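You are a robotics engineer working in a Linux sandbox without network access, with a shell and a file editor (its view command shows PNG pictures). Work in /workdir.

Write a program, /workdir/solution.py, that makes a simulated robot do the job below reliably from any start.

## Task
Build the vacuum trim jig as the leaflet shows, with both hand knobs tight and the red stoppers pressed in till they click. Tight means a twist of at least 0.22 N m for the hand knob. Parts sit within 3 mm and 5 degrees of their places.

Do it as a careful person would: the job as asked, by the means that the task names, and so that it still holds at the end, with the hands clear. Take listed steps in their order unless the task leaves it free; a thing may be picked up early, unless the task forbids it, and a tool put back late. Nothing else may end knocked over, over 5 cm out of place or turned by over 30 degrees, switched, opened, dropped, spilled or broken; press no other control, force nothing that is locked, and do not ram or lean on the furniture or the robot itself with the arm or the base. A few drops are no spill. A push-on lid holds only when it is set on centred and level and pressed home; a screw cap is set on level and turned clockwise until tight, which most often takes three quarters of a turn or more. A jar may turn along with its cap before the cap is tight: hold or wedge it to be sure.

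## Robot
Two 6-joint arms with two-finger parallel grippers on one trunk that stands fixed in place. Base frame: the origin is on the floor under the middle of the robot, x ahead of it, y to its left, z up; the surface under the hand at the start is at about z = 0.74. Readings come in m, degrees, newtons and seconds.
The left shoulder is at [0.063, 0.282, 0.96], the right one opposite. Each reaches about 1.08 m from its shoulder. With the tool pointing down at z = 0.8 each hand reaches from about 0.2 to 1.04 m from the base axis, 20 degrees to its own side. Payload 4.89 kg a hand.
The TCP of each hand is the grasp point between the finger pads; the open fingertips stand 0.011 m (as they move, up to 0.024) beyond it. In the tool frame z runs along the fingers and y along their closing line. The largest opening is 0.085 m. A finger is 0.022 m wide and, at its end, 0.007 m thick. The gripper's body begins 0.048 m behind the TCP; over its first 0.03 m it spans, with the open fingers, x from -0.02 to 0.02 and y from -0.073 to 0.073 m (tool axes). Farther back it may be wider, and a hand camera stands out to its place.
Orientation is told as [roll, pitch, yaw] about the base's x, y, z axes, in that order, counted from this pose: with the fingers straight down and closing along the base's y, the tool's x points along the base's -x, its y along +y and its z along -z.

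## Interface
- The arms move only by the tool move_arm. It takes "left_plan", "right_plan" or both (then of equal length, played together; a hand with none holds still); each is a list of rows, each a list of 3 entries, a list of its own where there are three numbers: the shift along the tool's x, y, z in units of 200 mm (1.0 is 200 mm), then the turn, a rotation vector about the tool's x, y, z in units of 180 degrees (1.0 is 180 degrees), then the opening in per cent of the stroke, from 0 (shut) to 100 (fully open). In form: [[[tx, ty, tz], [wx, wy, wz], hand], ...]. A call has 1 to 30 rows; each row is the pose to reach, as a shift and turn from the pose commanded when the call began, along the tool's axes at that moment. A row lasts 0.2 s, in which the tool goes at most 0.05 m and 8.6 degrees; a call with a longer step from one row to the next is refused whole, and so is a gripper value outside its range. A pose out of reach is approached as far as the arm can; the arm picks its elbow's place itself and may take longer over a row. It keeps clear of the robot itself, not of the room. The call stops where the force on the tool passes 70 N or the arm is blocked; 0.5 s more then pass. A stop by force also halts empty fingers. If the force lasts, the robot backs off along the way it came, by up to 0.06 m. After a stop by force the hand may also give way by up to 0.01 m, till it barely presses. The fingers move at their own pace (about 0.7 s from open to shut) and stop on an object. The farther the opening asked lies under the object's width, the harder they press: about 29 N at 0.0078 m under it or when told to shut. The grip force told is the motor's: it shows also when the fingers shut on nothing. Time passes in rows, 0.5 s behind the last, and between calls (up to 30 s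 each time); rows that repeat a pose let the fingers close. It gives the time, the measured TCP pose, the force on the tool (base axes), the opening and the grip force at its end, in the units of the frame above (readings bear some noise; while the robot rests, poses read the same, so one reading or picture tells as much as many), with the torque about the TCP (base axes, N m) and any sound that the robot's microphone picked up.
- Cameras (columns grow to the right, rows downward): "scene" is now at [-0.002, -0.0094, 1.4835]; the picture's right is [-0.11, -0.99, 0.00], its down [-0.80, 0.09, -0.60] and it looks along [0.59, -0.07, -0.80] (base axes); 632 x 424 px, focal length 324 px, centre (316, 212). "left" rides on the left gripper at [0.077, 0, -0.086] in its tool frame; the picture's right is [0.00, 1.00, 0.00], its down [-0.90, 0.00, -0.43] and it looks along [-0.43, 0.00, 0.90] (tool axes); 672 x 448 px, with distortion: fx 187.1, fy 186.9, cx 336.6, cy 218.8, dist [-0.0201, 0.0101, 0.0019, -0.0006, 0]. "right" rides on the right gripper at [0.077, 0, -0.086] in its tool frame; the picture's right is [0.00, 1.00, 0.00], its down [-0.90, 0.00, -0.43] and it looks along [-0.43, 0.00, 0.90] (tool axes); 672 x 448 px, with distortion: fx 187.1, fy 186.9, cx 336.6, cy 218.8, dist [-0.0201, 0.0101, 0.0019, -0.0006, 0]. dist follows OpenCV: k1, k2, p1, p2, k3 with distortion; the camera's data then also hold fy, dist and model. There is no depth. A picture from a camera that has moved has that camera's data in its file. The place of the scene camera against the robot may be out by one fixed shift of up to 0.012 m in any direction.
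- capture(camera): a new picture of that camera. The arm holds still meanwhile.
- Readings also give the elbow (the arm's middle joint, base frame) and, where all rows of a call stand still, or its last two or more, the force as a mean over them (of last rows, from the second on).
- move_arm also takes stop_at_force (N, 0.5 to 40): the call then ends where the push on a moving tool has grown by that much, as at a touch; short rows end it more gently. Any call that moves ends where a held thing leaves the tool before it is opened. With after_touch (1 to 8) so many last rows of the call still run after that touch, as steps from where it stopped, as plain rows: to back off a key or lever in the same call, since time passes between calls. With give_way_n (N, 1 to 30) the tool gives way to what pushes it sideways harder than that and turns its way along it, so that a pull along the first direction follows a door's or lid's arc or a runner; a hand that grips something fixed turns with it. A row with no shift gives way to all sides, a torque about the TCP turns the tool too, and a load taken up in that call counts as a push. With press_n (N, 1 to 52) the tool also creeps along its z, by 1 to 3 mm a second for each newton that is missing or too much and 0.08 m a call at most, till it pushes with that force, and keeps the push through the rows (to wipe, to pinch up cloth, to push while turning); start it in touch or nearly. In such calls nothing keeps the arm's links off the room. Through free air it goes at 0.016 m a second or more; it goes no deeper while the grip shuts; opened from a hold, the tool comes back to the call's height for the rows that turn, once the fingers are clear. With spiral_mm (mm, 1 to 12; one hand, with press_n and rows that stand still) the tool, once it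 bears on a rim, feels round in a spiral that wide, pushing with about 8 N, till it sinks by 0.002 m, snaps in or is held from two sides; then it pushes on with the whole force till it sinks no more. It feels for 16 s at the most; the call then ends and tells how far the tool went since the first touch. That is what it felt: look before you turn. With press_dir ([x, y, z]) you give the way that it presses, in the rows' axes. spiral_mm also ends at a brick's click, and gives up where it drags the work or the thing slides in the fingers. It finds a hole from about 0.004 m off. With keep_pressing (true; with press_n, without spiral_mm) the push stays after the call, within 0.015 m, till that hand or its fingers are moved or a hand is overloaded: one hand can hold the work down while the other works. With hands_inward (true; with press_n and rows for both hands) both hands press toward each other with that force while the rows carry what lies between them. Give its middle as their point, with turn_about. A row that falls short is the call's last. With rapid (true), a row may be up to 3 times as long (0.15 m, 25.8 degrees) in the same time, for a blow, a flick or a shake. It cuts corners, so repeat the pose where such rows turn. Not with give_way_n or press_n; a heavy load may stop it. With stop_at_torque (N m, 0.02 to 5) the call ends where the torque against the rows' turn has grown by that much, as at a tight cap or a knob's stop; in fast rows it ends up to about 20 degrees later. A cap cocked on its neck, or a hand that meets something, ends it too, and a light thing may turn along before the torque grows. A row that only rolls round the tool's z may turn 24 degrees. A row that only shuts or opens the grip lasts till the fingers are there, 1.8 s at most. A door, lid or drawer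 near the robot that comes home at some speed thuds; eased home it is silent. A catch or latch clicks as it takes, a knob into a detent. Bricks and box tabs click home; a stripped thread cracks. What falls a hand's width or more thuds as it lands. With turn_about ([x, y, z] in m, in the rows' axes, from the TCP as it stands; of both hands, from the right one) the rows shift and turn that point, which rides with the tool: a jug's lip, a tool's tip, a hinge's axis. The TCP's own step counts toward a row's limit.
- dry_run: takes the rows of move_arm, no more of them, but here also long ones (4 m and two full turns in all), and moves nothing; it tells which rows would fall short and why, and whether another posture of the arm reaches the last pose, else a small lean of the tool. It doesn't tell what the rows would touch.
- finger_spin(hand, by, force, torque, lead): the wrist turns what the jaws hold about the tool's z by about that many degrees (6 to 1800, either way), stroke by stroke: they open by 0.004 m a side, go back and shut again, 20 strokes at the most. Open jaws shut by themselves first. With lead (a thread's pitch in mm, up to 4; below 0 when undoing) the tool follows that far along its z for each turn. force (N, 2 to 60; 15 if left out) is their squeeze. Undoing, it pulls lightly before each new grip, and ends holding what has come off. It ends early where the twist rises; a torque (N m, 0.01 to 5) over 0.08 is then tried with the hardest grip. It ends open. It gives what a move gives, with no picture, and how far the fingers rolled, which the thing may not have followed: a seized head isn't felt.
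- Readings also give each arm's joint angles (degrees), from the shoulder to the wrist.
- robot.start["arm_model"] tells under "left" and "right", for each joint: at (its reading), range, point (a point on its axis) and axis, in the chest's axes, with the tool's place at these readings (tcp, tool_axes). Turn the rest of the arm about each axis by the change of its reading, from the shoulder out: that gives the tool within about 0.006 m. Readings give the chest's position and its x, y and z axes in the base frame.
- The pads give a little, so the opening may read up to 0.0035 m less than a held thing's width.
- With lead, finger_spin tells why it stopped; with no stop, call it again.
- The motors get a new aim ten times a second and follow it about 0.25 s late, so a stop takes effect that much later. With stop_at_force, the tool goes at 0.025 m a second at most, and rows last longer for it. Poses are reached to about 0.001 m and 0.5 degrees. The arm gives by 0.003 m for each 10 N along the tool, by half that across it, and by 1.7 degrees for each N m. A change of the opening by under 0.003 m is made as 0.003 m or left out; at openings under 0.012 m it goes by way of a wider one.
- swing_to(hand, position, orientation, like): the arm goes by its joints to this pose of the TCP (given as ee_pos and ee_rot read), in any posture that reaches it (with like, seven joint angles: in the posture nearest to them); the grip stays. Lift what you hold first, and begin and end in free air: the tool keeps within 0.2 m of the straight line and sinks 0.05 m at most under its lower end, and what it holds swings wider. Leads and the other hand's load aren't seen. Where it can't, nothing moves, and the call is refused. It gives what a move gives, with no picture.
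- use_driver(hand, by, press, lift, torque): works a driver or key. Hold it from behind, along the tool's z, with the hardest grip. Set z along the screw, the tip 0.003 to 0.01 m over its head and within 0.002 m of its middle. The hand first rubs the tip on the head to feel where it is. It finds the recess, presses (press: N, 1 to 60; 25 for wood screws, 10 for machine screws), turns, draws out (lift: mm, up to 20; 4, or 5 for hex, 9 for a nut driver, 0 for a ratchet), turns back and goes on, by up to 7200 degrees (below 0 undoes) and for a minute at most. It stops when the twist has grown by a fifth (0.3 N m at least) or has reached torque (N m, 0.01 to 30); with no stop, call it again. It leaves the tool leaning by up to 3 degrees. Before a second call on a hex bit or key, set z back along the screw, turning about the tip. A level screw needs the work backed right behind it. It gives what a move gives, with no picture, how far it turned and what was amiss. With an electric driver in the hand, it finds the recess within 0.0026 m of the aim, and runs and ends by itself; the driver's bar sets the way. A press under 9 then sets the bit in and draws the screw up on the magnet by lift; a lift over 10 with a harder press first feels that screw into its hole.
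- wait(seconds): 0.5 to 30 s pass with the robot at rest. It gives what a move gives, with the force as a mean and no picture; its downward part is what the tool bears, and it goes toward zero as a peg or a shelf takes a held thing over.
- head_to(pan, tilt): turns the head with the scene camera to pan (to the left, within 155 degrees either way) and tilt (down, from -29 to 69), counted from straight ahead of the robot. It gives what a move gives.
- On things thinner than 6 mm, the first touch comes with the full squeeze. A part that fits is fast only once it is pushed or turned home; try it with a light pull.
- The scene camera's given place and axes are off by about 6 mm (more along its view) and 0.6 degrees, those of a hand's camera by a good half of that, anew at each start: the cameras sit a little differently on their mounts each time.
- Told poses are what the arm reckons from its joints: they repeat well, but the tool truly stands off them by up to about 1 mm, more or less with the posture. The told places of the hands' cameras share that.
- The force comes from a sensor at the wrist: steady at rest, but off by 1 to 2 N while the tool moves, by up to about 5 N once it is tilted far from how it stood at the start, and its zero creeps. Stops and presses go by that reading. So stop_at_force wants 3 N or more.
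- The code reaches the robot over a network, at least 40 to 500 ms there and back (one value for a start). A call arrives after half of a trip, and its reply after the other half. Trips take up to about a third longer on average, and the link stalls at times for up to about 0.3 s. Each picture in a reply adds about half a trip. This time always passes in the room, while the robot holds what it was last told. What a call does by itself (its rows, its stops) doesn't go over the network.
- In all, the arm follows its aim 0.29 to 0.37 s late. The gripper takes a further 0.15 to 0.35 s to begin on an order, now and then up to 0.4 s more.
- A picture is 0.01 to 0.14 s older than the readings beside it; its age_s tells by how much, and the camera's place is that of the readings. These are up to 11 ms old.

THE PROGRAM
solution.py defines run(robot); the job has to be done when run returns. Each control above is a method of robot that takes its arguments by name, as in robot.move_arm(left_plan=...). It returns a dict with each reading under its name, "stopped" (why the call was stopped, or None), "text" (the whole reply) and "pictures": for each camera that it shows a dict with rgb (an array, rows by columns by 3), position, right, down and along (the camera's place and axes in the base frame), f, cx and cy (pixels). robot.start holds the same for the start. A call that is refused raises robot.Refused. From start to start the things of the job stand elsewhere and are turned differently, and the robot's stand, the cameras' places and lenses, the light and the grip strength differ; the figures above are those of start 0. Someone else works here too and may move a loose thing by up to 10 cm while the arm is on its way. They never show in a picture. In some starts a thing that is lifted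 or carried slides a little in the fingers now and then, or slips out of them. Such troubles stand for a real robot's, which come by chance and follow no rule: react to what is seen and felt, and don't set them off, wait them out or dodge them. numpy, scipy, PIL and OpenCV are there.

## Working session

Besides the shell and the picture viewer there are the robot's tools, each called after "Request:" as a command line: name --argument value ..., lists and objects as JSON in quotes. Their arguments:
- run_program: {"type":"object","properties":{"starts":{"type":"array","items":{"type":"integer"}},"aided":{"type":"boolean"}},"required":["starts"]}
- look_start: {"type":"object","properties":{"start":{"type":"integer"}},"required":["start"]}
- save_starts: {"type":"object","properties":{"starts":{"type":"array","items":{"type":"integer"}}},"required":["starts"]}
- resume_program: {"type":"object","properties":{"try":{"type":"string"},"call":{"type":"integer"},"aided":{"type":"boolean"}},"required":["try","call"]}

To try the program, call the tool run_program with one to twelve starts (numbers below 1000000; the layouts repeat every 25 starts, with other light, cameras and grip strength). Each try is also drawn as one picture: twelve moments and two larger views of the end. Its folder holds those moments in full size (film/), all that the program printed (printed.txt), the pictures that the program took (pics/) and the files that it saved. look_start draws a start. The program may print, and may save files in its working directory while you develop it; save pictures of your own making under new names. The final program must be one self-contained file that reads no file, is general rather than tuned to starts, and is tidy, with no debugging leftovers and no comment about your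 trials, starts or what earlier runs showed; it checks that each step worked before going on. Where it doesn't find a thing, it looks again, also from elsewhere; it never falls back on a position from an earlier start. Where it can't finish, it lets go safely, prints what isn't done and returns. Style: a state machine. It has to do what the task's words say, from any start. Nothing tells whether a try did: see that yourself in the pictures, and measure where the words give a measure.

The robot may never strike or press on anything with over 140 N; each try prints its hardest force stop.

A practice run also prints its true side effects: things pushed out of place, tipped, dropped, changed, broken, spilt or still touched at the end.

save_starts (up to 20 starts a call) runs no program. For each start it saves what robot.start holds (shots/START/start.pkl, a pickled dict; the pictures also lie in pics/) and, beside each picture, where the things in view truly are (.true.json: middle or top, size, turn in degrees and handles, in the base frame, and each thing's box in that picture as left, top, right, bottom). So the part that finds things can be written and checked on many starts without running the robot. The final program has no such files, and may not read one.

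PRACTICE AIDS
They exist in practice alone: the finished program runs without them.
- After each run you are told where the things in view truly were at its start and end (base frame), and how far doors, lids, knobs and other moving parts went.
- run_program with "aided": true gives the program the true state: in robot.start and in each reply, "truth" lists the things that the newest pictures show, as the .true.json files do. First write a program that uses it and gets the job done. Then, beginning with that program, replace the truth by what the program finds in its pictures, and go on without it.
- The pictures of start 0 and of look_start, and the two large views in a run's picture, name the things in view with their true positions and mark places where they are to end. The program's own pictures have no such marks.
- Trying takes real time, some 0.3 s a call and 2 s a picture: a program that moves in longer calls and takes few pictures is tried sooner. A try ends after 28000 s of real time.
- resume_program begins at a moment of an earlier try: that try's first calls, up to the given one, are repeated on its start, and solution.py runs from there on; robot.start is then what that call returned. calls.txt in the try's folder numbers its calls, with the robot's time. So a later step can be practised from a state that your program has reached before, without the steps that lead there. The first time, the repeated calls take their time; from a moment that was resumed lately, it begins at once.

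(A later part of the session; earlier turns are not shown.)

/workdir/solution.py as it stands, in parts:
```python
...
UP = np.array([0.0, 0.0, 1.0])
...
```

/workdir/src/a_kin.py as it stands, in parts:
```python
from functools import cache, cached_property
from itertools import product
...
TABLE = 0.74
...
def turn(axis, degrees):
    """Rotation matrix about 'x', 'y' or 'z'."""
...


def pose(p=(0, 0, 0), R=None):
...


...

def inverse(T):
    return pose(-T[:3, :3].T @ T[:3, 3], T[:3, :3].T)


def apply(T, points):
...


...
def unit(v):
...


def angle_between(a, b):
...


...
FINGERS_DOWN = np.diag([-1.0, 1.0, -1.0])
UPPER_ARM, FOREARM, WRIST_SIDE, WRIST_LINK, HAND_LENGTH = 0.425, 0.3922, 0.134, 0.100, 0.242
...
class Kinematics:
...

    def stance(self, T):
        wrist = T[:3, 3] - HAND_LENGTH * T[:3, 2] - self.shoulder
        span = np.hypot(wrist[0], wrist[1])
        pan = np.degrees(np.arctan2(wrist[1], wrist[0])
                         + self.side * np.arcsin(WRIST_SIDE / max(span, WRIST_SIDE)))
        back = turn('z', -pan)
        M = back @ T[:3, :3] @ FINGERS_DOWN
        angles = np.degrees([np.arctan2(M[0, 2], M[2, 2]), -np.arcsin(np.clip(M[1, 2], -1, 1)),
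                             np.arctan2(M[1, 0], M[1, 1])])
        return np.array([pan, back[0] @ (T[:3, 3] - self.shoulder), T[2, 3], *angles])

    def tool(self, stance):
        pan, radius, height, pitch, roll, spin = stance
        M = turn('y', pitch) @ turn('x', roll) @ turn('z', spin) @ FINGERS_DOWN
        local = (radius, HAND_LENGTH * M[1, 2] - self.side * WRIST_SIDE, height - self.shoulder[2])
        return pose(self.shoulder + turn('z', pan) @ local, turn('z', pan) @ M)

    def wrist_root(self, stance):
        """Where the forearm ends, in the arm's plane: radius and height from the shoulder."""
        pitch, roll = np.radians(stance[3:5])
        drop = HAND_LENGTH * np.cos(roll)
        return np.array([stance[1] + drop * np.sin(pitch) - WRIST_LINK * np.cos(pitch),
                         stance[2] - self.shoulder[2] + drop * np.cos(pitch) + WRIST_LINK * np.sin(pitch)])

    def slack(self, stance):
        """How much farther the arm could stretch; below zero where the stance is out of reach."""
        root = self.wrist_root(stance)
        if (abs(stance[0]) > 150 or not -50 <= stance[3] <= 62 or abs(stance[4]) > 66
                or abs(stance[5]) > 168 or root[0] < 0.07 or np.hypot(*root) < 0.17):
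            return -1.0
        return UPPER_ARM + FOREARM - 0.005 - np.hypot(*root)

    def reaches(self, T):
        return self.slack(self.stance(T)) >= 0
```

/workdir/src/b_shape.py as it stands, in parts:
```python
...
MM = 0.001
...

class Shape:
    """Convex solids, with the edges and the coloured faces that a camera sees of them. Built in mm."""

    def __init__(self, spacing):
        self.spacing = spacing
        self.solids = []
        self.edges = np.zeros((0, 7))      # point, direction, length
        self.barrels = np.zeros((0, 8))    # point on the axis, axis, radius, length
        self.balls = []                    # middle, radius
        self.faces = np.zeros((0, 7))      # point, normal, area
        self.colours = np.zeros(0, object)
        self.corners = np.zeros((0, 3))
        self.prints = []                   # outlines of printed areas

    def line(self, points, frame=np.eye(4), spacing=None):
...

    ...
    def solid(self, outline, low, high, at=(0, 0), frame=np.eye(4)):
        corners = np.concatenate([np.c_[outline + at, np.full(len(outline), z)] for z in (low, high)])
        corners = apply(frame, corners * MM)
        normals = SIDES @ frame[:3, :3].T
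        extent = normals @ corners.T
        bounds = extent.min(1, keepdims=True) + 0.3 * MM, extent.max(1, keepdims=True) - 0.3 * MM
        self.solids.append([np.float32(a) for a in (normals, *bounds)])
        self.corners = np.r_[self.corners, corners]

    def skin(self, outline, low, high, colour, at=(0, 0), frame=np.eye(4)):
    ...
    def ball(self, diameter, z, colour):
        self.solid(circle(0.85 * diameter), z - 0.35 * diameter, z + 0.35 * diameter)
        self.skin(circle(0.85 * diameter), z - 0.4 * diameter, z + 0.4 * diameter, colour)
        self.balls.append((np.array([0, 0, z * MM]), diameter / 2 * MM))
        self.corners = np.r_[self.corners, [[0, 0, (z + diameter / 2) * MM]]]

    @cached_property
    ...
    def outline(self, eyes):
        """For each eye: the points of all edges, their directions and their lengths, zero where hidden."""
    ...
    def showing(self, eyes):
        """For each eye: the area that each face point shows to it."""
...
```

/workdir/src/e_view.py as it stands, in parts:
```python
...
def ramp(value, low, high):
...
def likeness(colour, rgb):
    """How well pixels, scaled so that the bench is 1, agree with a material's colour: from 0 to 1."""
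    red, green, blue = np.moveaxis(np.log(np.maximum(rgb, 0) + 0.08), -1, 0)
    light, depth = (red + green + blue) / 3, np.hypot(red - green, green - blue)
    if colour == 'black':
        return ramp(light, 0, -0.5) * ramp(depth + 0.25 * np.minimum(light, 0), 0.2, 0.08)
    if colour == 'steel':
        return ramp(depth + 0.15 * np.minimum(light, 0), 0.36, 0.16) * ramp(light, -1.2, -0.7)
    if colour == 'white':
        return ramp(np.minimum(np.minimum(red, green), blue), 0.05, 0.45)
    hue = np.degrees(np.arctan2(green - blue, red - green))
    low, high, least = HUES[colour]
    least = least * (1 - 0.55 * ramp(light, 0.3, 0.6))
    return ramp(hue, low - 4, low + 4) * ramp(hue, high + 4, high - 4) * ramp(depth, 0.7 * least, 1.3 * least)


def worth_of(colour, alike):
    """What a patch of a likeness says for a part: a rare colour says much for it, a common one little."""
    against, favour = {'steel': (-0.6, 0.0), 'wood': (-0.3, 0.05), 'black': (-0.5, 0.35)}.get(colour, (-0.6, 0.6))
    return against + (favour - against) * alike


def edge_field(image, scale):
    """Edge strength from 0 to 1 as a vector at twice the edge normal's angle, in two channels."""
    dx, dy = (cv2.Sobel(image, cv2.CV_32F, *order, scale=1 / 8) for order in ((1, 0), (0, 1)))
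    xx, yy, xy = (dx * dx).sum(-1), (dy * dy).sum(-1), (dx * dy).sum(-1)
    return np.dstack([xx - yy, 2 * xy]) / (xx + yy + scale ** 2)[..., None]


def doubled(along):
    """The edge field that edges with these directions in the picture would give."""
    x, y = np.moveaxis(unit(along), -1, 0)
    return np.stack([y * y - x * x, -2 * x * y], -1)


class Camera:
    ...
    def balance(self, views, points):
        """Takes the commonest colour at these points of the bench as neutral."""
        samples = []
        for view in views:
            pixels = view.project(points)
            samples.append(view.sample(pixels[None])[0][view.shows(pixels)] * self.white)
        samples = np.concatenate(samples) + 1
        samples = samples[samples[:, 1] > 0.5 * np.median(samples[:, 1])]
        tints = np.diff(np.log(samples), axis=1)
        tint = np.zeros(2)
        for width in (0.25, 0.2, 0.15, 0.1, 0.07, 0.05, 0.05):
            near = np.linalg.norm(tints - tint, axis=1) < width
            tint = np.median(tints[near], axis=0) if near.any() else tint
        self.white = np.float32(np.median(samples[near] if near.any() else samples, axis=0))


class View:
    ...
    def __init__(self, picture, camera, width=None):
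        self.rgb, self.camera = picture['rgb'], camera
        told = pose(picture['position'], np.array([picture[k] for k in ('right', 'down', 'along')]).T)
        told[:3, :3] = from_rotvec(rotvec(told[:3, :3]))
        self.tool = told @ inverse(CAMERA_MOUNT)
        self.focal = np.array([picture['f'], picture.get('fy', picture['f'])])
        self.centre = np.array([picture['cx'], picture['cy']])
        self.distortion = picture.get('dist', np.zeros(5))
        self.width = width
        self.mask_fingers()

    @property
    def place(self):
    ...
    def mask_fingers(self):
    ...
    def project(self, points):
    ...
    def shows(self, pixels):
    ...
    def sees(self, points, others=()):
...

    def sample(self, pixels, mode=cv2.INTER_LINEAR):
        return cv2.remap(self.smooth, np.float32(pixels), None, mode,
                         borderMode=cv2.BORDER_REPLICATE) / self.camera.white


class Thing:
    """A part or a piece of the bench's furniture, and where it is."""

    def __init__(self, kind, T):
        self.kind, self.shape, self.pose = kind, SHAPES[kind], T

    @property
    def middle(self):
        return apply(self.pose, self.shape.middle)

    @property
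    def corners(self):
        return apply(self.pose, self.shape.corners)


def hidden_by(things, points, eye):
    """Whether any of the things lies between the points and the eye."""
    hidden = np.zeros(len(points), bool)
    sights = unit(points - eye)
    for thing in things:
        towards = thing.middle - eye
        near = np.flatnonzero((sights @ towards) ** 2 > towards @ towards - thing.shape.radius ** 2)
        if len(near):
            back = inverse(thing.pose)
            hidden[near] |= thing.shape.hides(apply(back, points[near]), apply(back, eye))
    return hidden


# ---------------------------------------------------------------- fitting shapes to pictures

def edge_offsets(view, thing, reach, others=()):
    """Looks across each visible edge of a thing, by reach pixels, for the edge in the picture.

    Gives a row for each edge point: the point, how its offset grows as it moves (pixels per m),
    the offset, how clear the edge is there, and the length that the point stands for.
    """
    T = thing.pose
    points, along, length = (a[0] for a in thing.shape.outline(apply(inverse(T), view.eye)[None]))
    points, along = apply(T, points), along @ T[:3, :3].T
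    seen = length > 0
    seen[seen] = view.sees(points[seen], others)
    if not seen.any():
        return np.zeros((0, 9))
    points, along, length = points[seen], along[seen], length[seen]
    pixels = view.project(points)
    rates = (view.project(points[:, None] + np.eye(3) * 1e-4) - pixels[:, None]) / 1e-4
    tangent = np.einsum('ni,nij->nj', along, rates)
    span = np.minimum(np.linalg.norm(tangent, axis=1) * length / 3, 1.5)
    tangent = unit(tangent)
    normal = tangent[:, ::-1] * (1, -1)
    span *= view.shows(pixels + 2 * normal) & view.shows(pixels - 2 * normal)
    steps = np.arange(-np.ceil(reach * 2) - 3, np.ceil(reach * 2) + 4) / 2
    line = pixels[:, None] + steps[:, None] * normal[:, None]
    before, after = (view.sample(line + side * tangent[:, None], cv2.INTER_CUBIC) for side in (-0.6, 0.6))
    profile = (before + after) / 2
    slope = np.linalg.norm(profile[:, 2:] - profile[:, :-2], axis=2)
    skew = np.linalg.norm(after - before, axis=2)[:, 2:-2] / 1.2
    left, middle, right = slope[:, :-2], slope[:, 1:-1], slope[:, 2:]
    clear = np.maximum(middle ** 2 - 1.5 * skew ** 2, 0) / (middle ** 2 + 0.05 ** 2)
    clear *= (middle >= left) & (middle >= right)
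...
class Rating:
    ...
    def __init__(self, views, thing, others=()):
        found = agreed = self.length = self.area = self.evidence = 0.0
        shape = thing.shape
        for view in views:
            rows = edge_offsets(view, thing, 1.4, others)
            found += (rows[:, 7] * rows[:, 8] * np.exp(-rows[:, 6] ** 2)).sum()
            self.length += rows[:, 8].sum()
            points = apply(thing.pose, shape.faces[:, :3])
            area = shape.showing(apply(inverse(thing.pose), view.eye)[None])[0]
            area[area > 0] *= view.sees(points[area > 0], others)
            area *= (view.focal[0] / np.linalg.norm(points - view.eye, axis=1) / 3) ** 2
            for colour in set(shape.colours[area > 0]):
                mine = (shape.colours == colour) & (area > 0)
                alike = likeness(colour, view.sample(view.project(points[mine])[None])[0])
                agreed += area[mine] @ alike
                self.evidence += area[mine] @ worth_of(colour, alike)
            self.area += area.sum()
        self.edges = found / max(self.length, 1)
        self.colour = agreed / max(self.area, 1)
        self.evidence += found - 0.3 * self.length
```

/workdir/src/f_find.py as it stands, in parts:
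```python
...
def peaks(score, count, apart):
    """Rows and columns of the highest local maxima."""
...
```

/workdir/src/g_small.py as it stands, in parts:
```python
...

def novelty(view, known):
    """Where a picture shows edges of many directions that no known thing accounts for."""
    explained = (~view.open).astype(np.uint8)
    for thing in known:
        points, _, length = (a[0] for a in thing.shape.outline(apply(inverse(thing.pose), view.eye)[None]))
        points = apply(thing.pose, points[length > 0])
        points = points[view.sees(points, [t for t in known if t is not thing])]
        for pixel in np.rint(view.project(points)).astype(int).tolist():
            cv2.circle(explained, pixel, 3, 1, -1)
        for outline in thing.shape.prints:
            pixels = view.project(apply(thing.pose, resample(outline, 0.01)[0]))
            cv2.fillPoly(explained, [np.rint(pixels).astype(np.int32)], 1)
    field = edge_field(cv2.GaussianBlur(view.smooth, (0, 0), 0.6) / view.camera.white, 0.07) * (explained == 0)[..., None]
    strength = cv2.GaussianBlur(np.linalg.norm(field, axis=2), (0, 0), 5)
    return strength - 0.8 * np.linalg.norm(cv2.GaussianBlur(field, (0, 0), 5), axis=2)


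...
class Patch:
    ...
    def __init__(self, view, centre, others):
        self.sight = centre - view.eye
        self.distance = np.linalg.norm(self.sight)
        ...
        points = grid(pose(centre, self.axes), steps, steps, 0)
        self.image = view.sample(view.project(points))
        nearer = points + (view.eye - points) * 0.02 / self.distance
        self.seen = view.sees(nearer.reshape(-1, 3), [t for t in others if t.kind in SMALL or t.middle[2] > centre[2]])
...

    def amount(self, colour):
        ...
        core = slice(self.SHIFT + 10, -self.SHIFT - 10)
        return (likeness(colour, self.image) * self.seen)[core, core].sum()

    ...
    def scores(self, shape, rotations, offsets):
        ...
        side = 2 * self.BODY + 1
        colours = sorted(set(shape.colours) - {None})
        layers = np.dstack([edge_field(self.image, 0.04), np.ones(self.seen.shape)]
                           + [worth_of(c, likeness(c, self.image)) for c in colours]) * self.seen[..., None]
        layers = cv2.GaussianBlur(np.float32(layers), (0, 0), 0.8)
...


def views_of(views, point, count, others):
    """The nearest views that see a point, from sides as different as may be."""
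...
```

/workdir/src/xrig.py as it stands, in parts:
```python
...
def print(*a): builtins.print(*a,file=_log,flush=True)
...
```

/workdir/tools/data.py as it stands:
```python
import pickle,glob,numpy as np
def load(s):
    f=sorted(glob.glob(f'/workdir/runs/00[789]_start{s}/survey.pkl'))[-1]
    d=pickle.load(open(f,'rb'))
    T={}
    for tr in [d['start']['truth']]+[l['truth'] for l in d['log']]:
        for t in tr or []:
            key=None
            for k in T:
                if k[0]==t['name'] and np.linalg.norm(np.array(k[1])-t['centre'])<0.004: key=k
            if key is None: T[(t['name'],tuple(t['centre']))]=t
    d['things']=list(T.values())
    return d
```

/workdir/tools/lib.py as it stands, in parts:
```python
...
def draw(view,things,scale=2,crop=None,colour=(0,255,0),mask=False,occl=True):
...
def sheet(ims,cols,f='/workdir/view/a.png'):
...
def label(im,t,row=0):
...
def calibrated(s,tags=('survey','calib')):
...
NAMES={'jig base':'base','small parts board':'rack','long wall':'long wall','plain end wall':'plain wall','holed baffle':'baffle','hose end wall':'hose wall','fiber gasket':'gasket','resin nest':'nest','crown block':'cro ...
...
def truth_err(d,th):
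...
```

View /workdir/view/b.png

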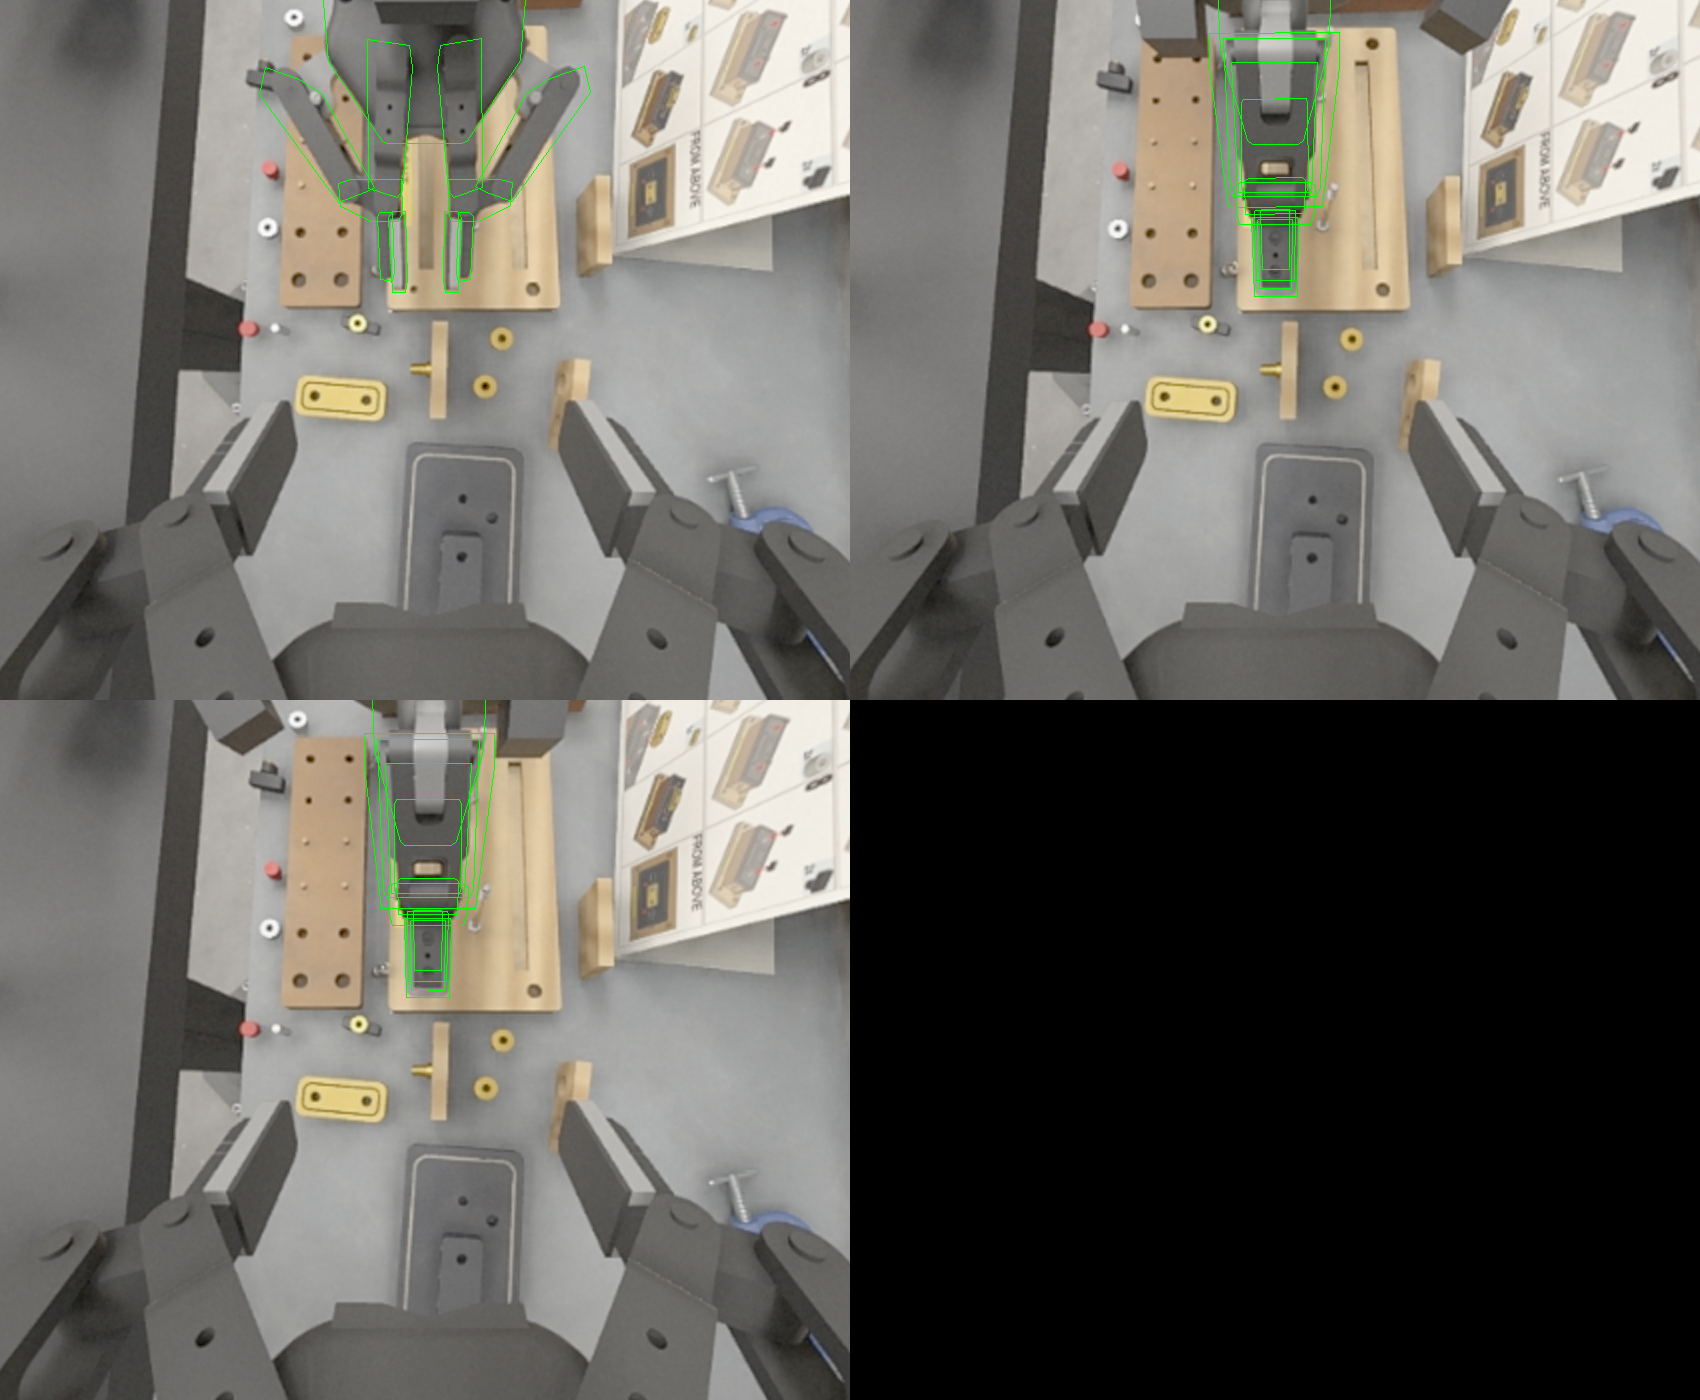

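```bash
cd /workdir; sleep 120; cat /tmp/a.txt /tmp/b.txt | wc -l; cat > tools/t_small2.py <<'E'
from lib import *
for s in range(25):
    d=load(s); out=pickle.load(open(f'/workdir/view/small{s}.pkl','rb')); line=''
    for kind in SMALL:
        c=sorted([(G[0][2],G[0][1],i,G) for i,P,G in out if G and G[0][0]==kind],key=lambda x:-x[0])
        line+=' | '+kind[:2]
        for n,(e,T,i,G) in enumerate(c[:3]):
            if n==2 and e<12: continue
            err=truth_err(d,Thing(kind,T)); tilt=angle_between(T[:3,2],UP)
            if kind in TWO_ENDED and tilt>100: tilt=180-tilt
            line+=' %s%.0f'%('(' if n==2 else '',e)+('/%.0f'%tilt if tilt>1 else '')+('?' if err[0]>8 else '!%.0f'%err[0] if err[0]>2.2 else '')+('r%.0f'%G[1][2] if len(G)>1 and G[1][2]>0.7*e and n<2 else '')
    print(s,line)
E
cd tools; python3 t_small2.py
```

```text
24
0  | ba 37 19/92 | bu 150? 102 | st 102? 95? | do 34r33 33 | ri 98 93 (14/33? | kn 164/102? 147/102?
1  | ba 67 50 | bu 177 172 | st 108 67 | do 29 24r21 | ri 103 101 (27/81? | kn 200/102 193/102 (14/56?
2  | ba 58 48 | bu 152 134 | st 112 66? | do 43 28 | ri 79 21/90 | kn 140/102? 21/54?
3  | ba 50 41 | bu 173 143 | st 138/180 82 | do 39 28 (20/90? | ri 85 32 (23/42? | kn 181/102 66/102!3 (44/20?
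4  | ba 71 26 | bu 191 152 | st 103 84/3? | do 22 20 | ri 103 97 (23/81? | kn 207/102 159/102 (30/114?
5  | ba 30 18/44 | bu 135 114 | st 116 102? | do 36 34 | ri 93 82 | kn 167/102? 153/102 (44/110?
6  | ba 28 | bu 138 116 | st 104 80? | do 31 25 | ri 79 60 (19/79? | kn 143/102 127/102 (24/55?
7  | ba 42 34 | bu 143 133 | st 70 | do 30 23r17 | ri 83 83 | kn 149/102 106/54 (15/39?
8  | ba 33 | bu 131 125 | st 101? 96? | do 30 30 | ri 68 59 (18/80? | kn 146/102? 127/56 (32/55?
9  | ba 44 40 | bu 181 138 | st 91/69? 89? | do 41r30 15 | ri 111 84 (16/79? | kn 196/102 154/102?
10  | ba 24/35 | bu 170 167 | st 111? 97? | do 29 8/90? | ri 108 95 (42/90? | kn 223/180? 171/102 (16/15?
11  | ba 65 47 | bu 179 175 | st 109? 108? | do 17 -17/29? | ri 92 87 (43/90? | kn 230/102? 184/102?
12  | ba 53 43 | bu 188 163 | st 99? 74/69 | do 43 33 (31/31? | ri 93 82 (13/69? | kn 150/102 56!3 (32/39?
13  | ba 35 16 | bu 148 127 | st 98? 95? | do 32 22 | ri 119 59 (13/70? | kn 157/180? 33/58? (30/54?
14  | ba 54/4 52 | bu 129? 117 | st 111? 94? | do 34 1/90? | ri 103 99 (18/90? | kn 207/89? 142/81?
15  | ba 49 44 | bu 166 152 | st 110? 97 | do 26 20 | ri 93 78 (12/69? | kn 193/180 165/102 (51/41?
16  | ba 22 -12/32? | bu 147 139 | st 92? 61/69? | do 35 32 | ri 88 76 | kn 170/180? 136/99? (27/55?
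17  | ba 33 26 | bu 105 102 | st 96? | do 39 27 | ri 105 98 | kn 154/102? 123/102? (25/55?
18  | ba 47 43 | bu 140 69/77 | st 102 94? | do 30 20 | ri 87 73 | kn 169/102 147/91 (33/53?
19  | ba 55 14/174!3r11 | bu 176 137 | st 116? 99? | do 34 27 | ri 90 66 (16/54? | kn 158/102 109/92?
20  | ba 38/178!3 36r28 | bu 173 172 | st 79? 66? | do 33r27 29 | ri 109 108 | kn 177/102? 48/27? (14/73?
21  | ba 44!2 26 | bu 130 72 | st 94 92 | do 30 23 | ri 92 69 | kn 148/180 123/90 (21/55?
22  | ba 30 8/43 | bu 123 61/67? | st 83? 78? | do 42 28 | ri 68 67 | kn 139/180 122/102? (57/39?
23  | ba 46 -22? | bu 177 155 | st 112? 61? | do 43 33 | ri 91 81 (49/79? | kn 156/72 151/102 (33/54?Traceback (most recent call last):
  File "/workdir/tools/t_small2.py", line 3, in <module>
    d=load(s); out=pickle.load(open(f'/workdir/view/small{s}.pkl','rb')); line=''
                               ~~~~^^^^^^^^^^^^^^^^^^^^^^^^^^^^^^^^^^^^
FileNotFoundError: [Errno 2] No such file or directory: '/workdir/view/small24.pkl'
```

```bash
cd /workdir/tools; sleep 30; cat > t_small3.py <<'E'
from lib import *
# doubtful and odd finds, as crops without and with overlay
ims=[]
for s in map(int,sys.argv[1:]):
    d=calibrated(s); V=d['views']; out=pickle.load(open(f'/workdir/view/small{s}.pkl','rb'))
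    known=[Thing(*k) for k in pickle.load(open(f'/workdir/view/big{s}.pkl','rb'))]
    for i,P,G in out:
        if not G: continue
        kind,T,e=G[0][:3]; th=Thing(kind,T); err=truth_err(d,th)
        if err[0]<2.2 or e<19 or (kind in('stopper','bushing') and e>70) or (kind=='knob' and e>145): continue
        for v in views_of(V,th.middle,2,known):
            uv=v.project(th.middle); ims.append(label(label(draw(v,[th],2.5,(uv[0]-30,uv[1]-30,uv[0]+30,uv[1]+30),colour=(255,0,255)),f's{s} #{i} {kind} {e:.0f}'),'%s %.2f'%((apply(inverse(d['bench']),th.middle)*1e3).round().astype(int),G[0][3]),1))
    for t in d['things']:
        if NAMES.get(t['name']) in SMALL and not any(G and G[0][0]==NAMES[t['name']] and np.linalg.norm(Thing(*G[0][:2]).middle-t['centre'])<0.006 for i,P,G in out):
            near=min([(np.linalg.norm(P-t['centre']),i,[(g[0],round(g[2])) for g in G]) for i,P,G in out])
            print(s,'missed',t['name'],t['tilt'],(apply(inverse(d['bench']),t['centre'])*1e3).round(),'spot %.0f mm'%(near[0]*1e3),near[1:])
sheet(ims,12)
E
python3 t_small3.py $(seq 0 24)
```

```text
2 missed hand knob 102 [ -21. -130.   28.] spot 19 mm (7, [('ring', 2), ('dowel', -16), ('ball', -17), ('knob', -33)])
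6 missed tooling ball 0 [  30. -234.   20.] spot 2 mm (4, [('ring', 19), ('ball', 17), ('dowel', 8), ('knob', -53)])
8 missed tooling ball 0 [-150. -238.   20.] spot 12 mm (3, [('ring', 18), ('ball', 18), ('dowel', 1), ('knob', -27)])
10 missed dowel pin 0 [ 197. -214.   17.] spot 15 mm (9, [('ring', 42), ('dowel', 40), ('ball', 4), ('knob', -50)])
10 missed tooling ball 43 [-141. -110.   17.] spot 4 mm (8, [('knob', 16), ('ball', 9), ('dowel', -1), ('ring', -2)])
11 missed dowel pin 0 [-266. -224.   17.] spot 15 mm (5, [('ring', 43), ('dowel', 41), ('ball', -12)])
14 missed dowel pin 90 [ 113. -240.    5.] spot 14 mm (13, [('ring', 18), ('dowel', 5), ('knob', -21), ('ball', -27)])
16 missed tooling ball 45 [ 105. -111.   16.] spot 6 mm (11, [('dowel', -3), ('ring', -10), ('knob', -13), ('ball', -18)])
22 missed flanged bushing 77 [ 190. -139.   10.] spot 6 mm (12, [('bushing', 61), ('dowel', -19), ('ring', -37), ('ball', -49), ('knob', -54)])
23 missed tooling ball 0 [  69. -236.   20.] spot 12 mm (0, [('ring', 49), ('ball', 45), ('dowel', 17), ('knob', -18)])
```

View /workdir/view/a.png

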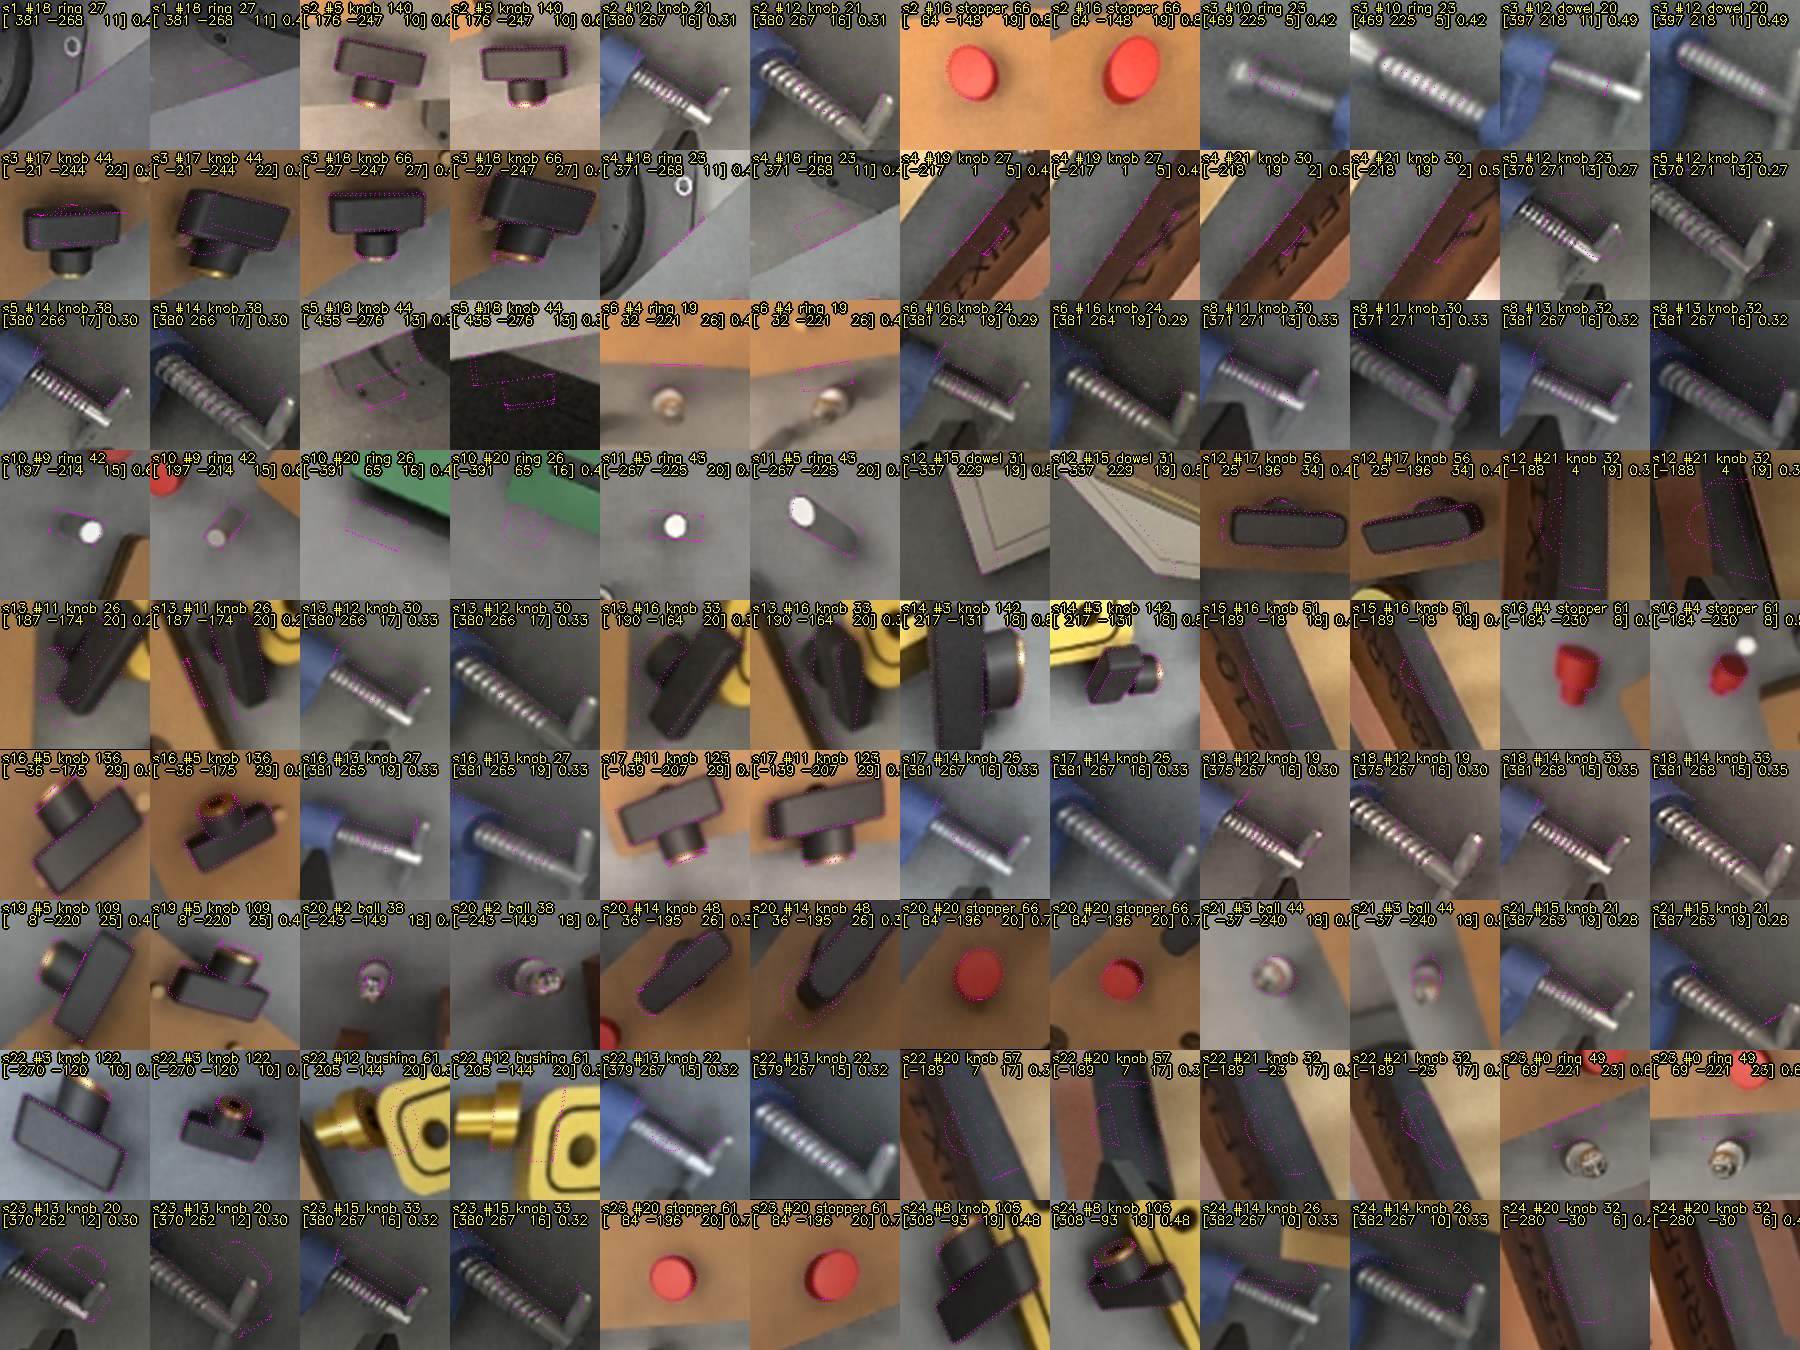

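```bash
cd /workdir; cat > tools/ed.py <<'E'
def sub(f,a,b,n=1):
    f=f if f.startswith('/') else '/workdir/src/'+f
    s=open(f).read(); assert s.count(a)>=1,(f,a); assert n==0 or s.count(a)==1,('many',f,a); open(f,'w').write(s.replace(a,b))
def between(f,a,b,new):
    f='/workdir/src/'+f; s=open(f).read(); i=s.index(a); j=len(s) if b is None else s.index(b,i); open(f,'w').write(s[:i]+new+s[j:])
E
python3 - <<'E'
import sys; sys.path.insert(0,'tools')
from ed import *
sub('a_kin.py','''def inverse(T):
    return pose(-T[:3, :3].T @ T[:3, 3], T[:3, :3].T)
''','''def inverse(T):
    return np.linalg.inv(T)
''')
between('a_kin.py','    def stance(self, T):',None,'''    def stance(self, T):
        """The stance of one pose, or of each of many."""
        tcp = T[..., :3, 3] - self.shoulder
        wrist = tcp - HAND_LENGTH * T[..., :3, 2]
        span = np.maximum(np.hypot(wrist[..., 0], wrist[..., 1]), WRIST_SIDE)
        pan = np.arctan2(wrist[..., 1], wrist[..., 0]) + self.side * np.arcsin(WRIST_SIDE / span)
        c, s = np.cos(pan)[..., None], np.sin(pan)[..., None]
        M = T[..., :3, :3] @ FINGERS_DOWN
        ahead, aside = c * M[..., 0, :] + s * M[..., 1, :], c * M[..., 1, :] - s * M[..., 0, :]
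        angles = np.degrees([np.arctan2(ahead[..., 2], M[..., 2, 2]), -np.arcsin(np.clip(aside[..., 2], -1, 1)),
                             np.arctan2(aside[..., 0], aside[..., 1])])
        return np.stack([np.degrees(pan), c[..., 0] * tcp[..., 0] + s[..., 0] * tcp[..., 1], T[..., 2, 3], *angles], -1)

    def tool(self, stance):
        pan, radius, height, pitch, roll, spin = stance
        M = turn('y', pitch) @ turn('x', roll) @ turn('z', spin) @ FINGERS_DOWN
        local = (radius, HAND_LENGTH * M[1, 2] - self.side * WRIST_SIDE, height - self.shoulder[2])
        return pose(self.shoulder + turn('z', pan) @ local, turn('z', pan) @ M)

    def wrist_root(self, stance):
        """Where the forearm ends, in the arm's plane: radius and height from the shoulder."""
        pitch, roll = np.radians(stance[..., 3]), np.radians(stance[..., 4])
        drop = HAND_LENGTH * np.cos(roll)
        return (stance[..., 1] + drop * np.sin(pitch) - WRIST_LINK * np.cos(pitch),
                stance[..., 2] - self.shoulder[2] + drop * np.cos(pitch) + WRIST_LINK * np.sin(pitch))

    def slack(self, stance):
        """How much farther the arm could stretch; below zero where the stance is out of reach."""
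        radius, height = self.wrist_root(stance)
        within = (np.abs(stance[..., [0, 3, 4, 5]] - (0, 6, 0, 0)) <= (150, 56, 66, 168)).all(-1)
        within &= (radius > 0.07) & (np.hypot(radius, height) > 0.17)
        return np.where(within, UPPER_ARM + FOREARM - 0.005 - np.hypot(radius, height), -1.0)

    def reaches(self, T):
        return self.slack(self.stance(T)) >= 0

    def wrist_joints(self, stance):
        """The middles of the wrist's first two housings, for many stances."""
        radius, height = self.wrist_root(stance)
        c, s = np.cos(np.radians(stance[:, 0])), np.sin(np.radians(stance[:, 0]))
        return [self.shoulder + np.c_[c * radius - s * aside, s * radius + c * aside, height]
                for aside in (0, -self.side * WRIST_SIDE)]
''')
sub('b_shape.py','''class Shape:
''','''class Hull:
    """Convex pieces, each bounded along the same directions, for telling how far apart two bodies are."""

    def __init__(self, pieces, normals):
        size = max(map(len, pieces))
        self.corners = np.float32([np.resize(piece, (size, 3)) for piece in pieces]).transpose(1, 0, 2)
        self.normals = np.float32(normals)
        extent = self.corners @ self.normals.T
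        self.low, self.high = extent.min(0), extent.max(0)

    def beyond(self, other, poses):
        """How far each piece of another hull, at each of the poses, lies outside each piece of this one."""
        poses = np.float32(poses)
        normals = (self.normals @ poses[:, :3, :3]).reshape(-1, 3)
        extent = (other.corners.reshape(-1, 3) @ normals.T).reshape(*other.corners.shape[:2], len(poses), -1)
        offset = poses[:, :3, 3] @ self.normals.T
        low, high = extent.min(0) + offset, extent.max(0) + offset
        return np.maximum(low - self.high[:, None, None], self.low[:, None, None] - high).max(-1)

    def distance(self, other, poses):
        """For each piece of another hull and each of its poses: at least how far it is from this hull."""
        return np.maximum(self.beyond(other, poses), other.beyond(self, inverse(poses)).transpose(1, 0, 2)).min(0)


class Shape:
''')
sub('b_shape.py',"        self.corners = np.zeros((0, 3))\n","        self.pieces = []                   # corners of each solid\n")
sub('b_shape.py',"        self.corners = np.r_[self.corners, corners]\n","        self.pieces.append(corners[::3] if len(outline) > 5 else corners)\n")
sub('b_shape.py',"        self.corners = np.r_[self.corners, [[0, 0, (z + diameter / 2) * MM]]]\n","""        self.pieces[-1] = np.r_[self.pieces[-1], [[0, 0, (z + diameter / 2) * MM]]]

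    @cached_property
    def corners(self):
        return np.concatenate(self.pieces)

    @cached_property
    def hull(self):
        return Hull(self.pieces, np.unique(np.concatenate([solid[0] for solid in self.solids]).round(5), axis=0))
""")
sub('e_view.py','''def hidden_by(''','''def clearance(hull, poses, things, enough=0.03):
    """For each piece of a hull and each of its poses: how far it is from the things and the bench."""
    heights = hull.corners @ poses[:, 2, :3].T + poses[:, 2, 3]
    least = np.minimum(heights.min(0) - TABLE, enough)
    radius = np.linalg.norm(hull.corners, axis=-1).max()
    for thing in things:
        near = np.linalg.norm(poses[:, :3, 3] - thing.middle, axis=1) < radius + thing.shape.radius + enough
        near &= heights.min((0, 1)) < thing.corners[:, 2].max() + enough
        for batch in np.array_split(np.flatnonzero(near), near.sum() // 500 + 1) if near.any() else ():
            distance = thing.shape.hull.distance(hull, inverse(thing.pose) @ poses[batch])
            least[:, batch] = np.minimum(least[:, batch], distance)
    return least


def hidden_by(''')
# what is new in a view
sub('e_view.py','''        self.width = width
        self.mask_fingers()
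''','''        self.width = width
        self.known_edges = self.strange = None
        self.mask_fingers()
''')
sub('e_view.py','''    def sample(self, pixels, mode=cv2.INTER_LINEAR):
        return cv2.remap(self.smooth, np.float32(pixels), None, mode,
                         borderMode=cv2.BORDER_REPLICATE) / self.camera.white
''','''    def sample(self, pixels, mode=cv2.INTER_LINEAR):
        return read(self.smooth, pixels, mode) / self.camera.white

    def discounting(self, known):
        """This view, with maps of the edges that known things make and of the pixels that they don't explain."""
        view, rgb = copy(self), self.smooth / self.camera.white
        view.known_edges = np.zeros((*self.open.shape, 2), np.float32)
        usual, bare = np.zeros(self.open.shape, np.float32), self.open.copy()
        for thing in known:
            if not self.shows(self.project(apply(thing.pose, thing.shape.edges[:, :3]))).any():
                continue
            points, along, _ = visible_edges(self, thing, [t for t in known if t is not thing])
            pixels, half = self.project(points), along * thing.shape.spacing * MM / 2
            ends = np.stack([self.project(points - half), self.project(points + half)], 1)
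            for (a, b), direction in zip(np.rint(ends).astype(int).tolist(), doubled(ends[:, 1] - pixels).tolist()):
                cv2.line(view.known_edges, a, b, direction, 4)
            cover = self.cover([apply(thing.pose, piece) for piece in thing.shape.pieces])
            bare &= cv2.erode(cover, np.ones((5, 5), np.uint8)) == 0
            inside = cv2.dilate(cover, np.ones((5, 5), np.uint8)) > 0
            for colour in set(thing.shape.colours) - {None}:
                usual[inside] = np.maximum(usual[inside], likeness(colour, rgb[inside]))
            usual[self.cover([apply(thing.pose, outline) for outline in thing.shape.prints]) > 0] = 2
        light = np.log(rgb.mean(2) + 0.08)
        grey = np.float32(likeness('grey', rgb) * bare)
        level = cv2.GaussianBlur(light * grey, (0, 0), 20) / (cv2.GaussianBlur(grey, (0, 0), 20) + 1e-3)
        view.strange = np.float32(1 - np.maximum(usual, grey * ramp(np.abs(light - level + 0.04), 0.36, 0.16)))
        return view

    def cover(self, hulls):
        """A mask of the pixels that convex bodies cover."""
        mask = np.zeros(self.rgb.shape[:2], np.uint8)
        for corners in hulls:
            pixels = self.project(np.r_[corners, (corners + np.roll(corners, 1, 0)) / 2])
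            cv2.fillConvexPoly(mask, cv2.convexHull(np.rint(pixels).astype(np.int32)), 1)
        return mask
''')
sub('e_view.py','''def doubled(''','''def read(image, pixels, mode=cv2.INTER_LINEAR):
    return cv2.remap(image, np.float32(pixels), None, mode, borderMode=cv2.BORDER_REPLICATE)


def doubled(''')
sub('a_kin.py','from functools','from copy import copy\nfrom functools')
sub('e_view.py','''    if colour == 'white':
''','''    if colour == 'grey':
        return ramp(depth, 0.26, 0.12)
    if colour == 'white':
''')
between('e_view.py','def worth_of(','def edge_field','''def worth_of(colour, rgb, strange):
    """What pixels say for a part of a colour: much where they agree with it and nothing else explains them."""
    alike = likeness(colour, rgb)
    if colour == 'steel':
        return strange * (0.25 + 0.25 * alike) - 0.6 * (1 - alike) * (1 - strange)
    against, favour = {'wood': (0.3, 0.05), 'black': (0.5, 0.45)}.get(colour, (0.6, 0.6))
    return favour * alike * strange - against * (1 - alike)


''')
between('e_view.py','def edge_offsets(','    """Looks across','''def visible_edges(view, thing, others):
    """Points on the edges that a view shows of a thing, their directions, and the lengths they stand for."""
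    T = thing.pose
    points, along, length = (a[0] for a in thing.shape.outline(apply(inverse(T), view.eye)[None]))
    points, along = apply(T, points), along @ T[:3, :3].T
    seen = length > 0
    seen[seen] = view.sees(points[seen], others)
    return points[seen], along[seen], length[seen]


def edge_offsets(view, thing, reach, others=()):
''')
between('e_view.py','''    T = thing.pose
    points, along, length = (a[0] for a in thing.shape.outline(apply(inverse(T), view.eye)[None]))
    points, along = apply(T, points), along @ T[:3, :3].T
    seen = length > 0
    seen[seen] = view.sees(points[seen], others)
    if not''','    pixels = view.project(points)\n    rates','''    points, along, length = visible_edges(view, thing, others)
    if not len(points):
        return np.zeros((0, 9))
''')
sub('e_view.py','''    steps = np.arange(-np.ceil(reach''','''    if view.known_edges is not None:
        known = read(view.known_edges, pixels[None], cv2.INTER_NEAREST)[0]
        span *= ramp((known * doubled(tangent)).sum(1), 0.85, 0.4)
    steps = np.arange(-np.ceil(reach''')
between('e_view.py','            found += (rows','        self.edges = found','''            pixels = view.project(rows[:, :3])
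            crowd = np.exp(-((pixels[:, None] - pixels) ** 2).sum(-1) / 4) @ rows[:, 8] * 0.85
            length = rows[:, 8] / np.maximum(crowd, 1)
            found += length @ (rows[:, 7] * np.exp(-rows[:, 6] ** 2))
            self.length += length.sum()
            points = apply(thing.pose, shape.faces[:, :3])
            area = shape.showing(apply(inverse(thing.pose), view.eye)[None])[0]
            area[area > 0] *= view.sees(points[area > 0], others)
            area *= (view.focal[0] / np.linalg.norm(points - view.eye, axis=1) / 3) ** 2
            for colour in set(shape.colours[area > 0]):
                mine = (shape.colours == colour) & (area > 0)
                pixels = view.project(points[mine])[None]
                rgb, strange = view.sample(pixels)[0], 1 if view.strange is None else read(view.strange, pixels)[0]
                agreed += area[mine] @ likeness(colour, rgb)
                self.evidence += area[mine] @ worth_of(colour, rgb, np.maximum(strange, 0))
            self.area += area.sum()
''')
between('g_small.py','def novelty(','@cache','''def novelty(view):
    """Where a picture shows colours, or edges of many directions, that no known thing accounts for."""
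    usable = view.open & (view.strange >= 0)
    field = edge_field(cv2.GaussianBlur(view.smooth, (0, 0), 0.6) / view.camera.white, 0.07)
    field *= (cv2.erode(np.uint8(usable & ~view.known_edges.any(2)), np.ones((3, 3), np.uint8)) > 0)[..., None]
    strength = cv2.GaussianBlur(np.linalg.norm(field, axis=2), (0, 0), 5)
    corners = strength - 0.8 * np.linalg.norm(cv2.GaussianBlur(field, (0, 0), 5), axis=2)
    return corners * (0.5 + cv2.GaussianBlur(view.strange * usable, (0, 0), 4)) + 0.05 * cv2.GaussianBlur(view.strange * usable, (0, 0), 6)


def loose_spots(views, known, region, count):
    """Points in space where all views agree that something unknown lies."""
    points = np.array([region.points(0.004, level) for level in (0.008, 0.02, 0.032)])
    total, weights = np.zeros(points.shape[:3]), np.zeros(points.shape[:3])
    for view in views:
        seen = np.linalg.norm(points - view.eye, axis=-1) < 0.33
        seen[seen] = view.sees(points[seen], known)
        column, row = np.rint(view.project(points[seen])).astype(int).T
        weight = np.linalg.norm(points[seen] - view.eye, axis=1) ** -3
        total[seen] += weight * np.log(novelty(view)[row, column] + 0.02)
        weights[seen] += weight
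    score = np.exp((total + 15 * np.log(0.02)) / (weights + 15)) - 0.04
    return [points[score[:, row, column].argmax(), row, column] for row, column in peaks(score.max(0), count, 3)]


''')
sub('g_small.py','''        self.image = view.sample(view.project(points))
''','''        pixels = view.project(points)
        self.image, self.strange = view.sample(pixels), np.maximum(read(view.strange, pixels), 0)
        known = read(view.known_edges, pixels, cv2.INTER_NEAREST)
        fresh = ramp((known * unit(read(edge_field(view.smooth, 1), pixels))).sum(-1), 0.85, 0.4)
        self.edges = edge_field(self.image, 0.04) * fresh[..., None]
''')
sub('g_small.py','''        return (likeness(colour, self.image) * self.seen)[core, core].sum()''','''        return (likeness(colour, self.image) * self.strange * self.seen)[core, core].sum()''')
sub('g_small.py','''        layers = np.dstack([edge_field(self.image, 0.04), np.ones(self.seen.shape)]
                           + [worth_of(c, likeness(c, self.image)) for c in colours]) * self.seen[..., None]''','''        layers = np.dstack([self.edges, np.ones(self.seen.shape)]
                           + [worth_of(c, self.image, self.strange) for c in colours]) * self.seen[..., None]''')
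E
cat > tools/t_nov.py <<'E'
from lib import *
ims=[]
for s,rel in [(16,(105,-111,16)),(22,(-189,0,17)),(13,(190,-170,20))]:
    d=calibrated(s); known=[Thing(*k) for k in pickle.load(open(f'/workdir/view/big{s}.pkl','rb'))]
    v=views_of(d['views'],apply(d['bench'],np.array(rel)*MM),1,known)[0]; t=time.time(); v=v.discounting(known); print(time.time()-t)
    g=lambda a:np.repeat(np.uint8(np.clip(a,0,1)*255)[...,None],3,2)
    a=g(v.strange*v.open); a[v.known_edges.any(2),2]=160
    ims+=[v.rgb[:330],a[:330],g(novelty(v)*3)[:330]]
sheet(ims,3)
E
cd tools; export OMP_NUM_THREADS=1 OPENBLAS_NUM_THREADS=1; python3 t_nov.py
```

```text
0.060846805572509766
0.05333113670349121
0.036754608154296875
```

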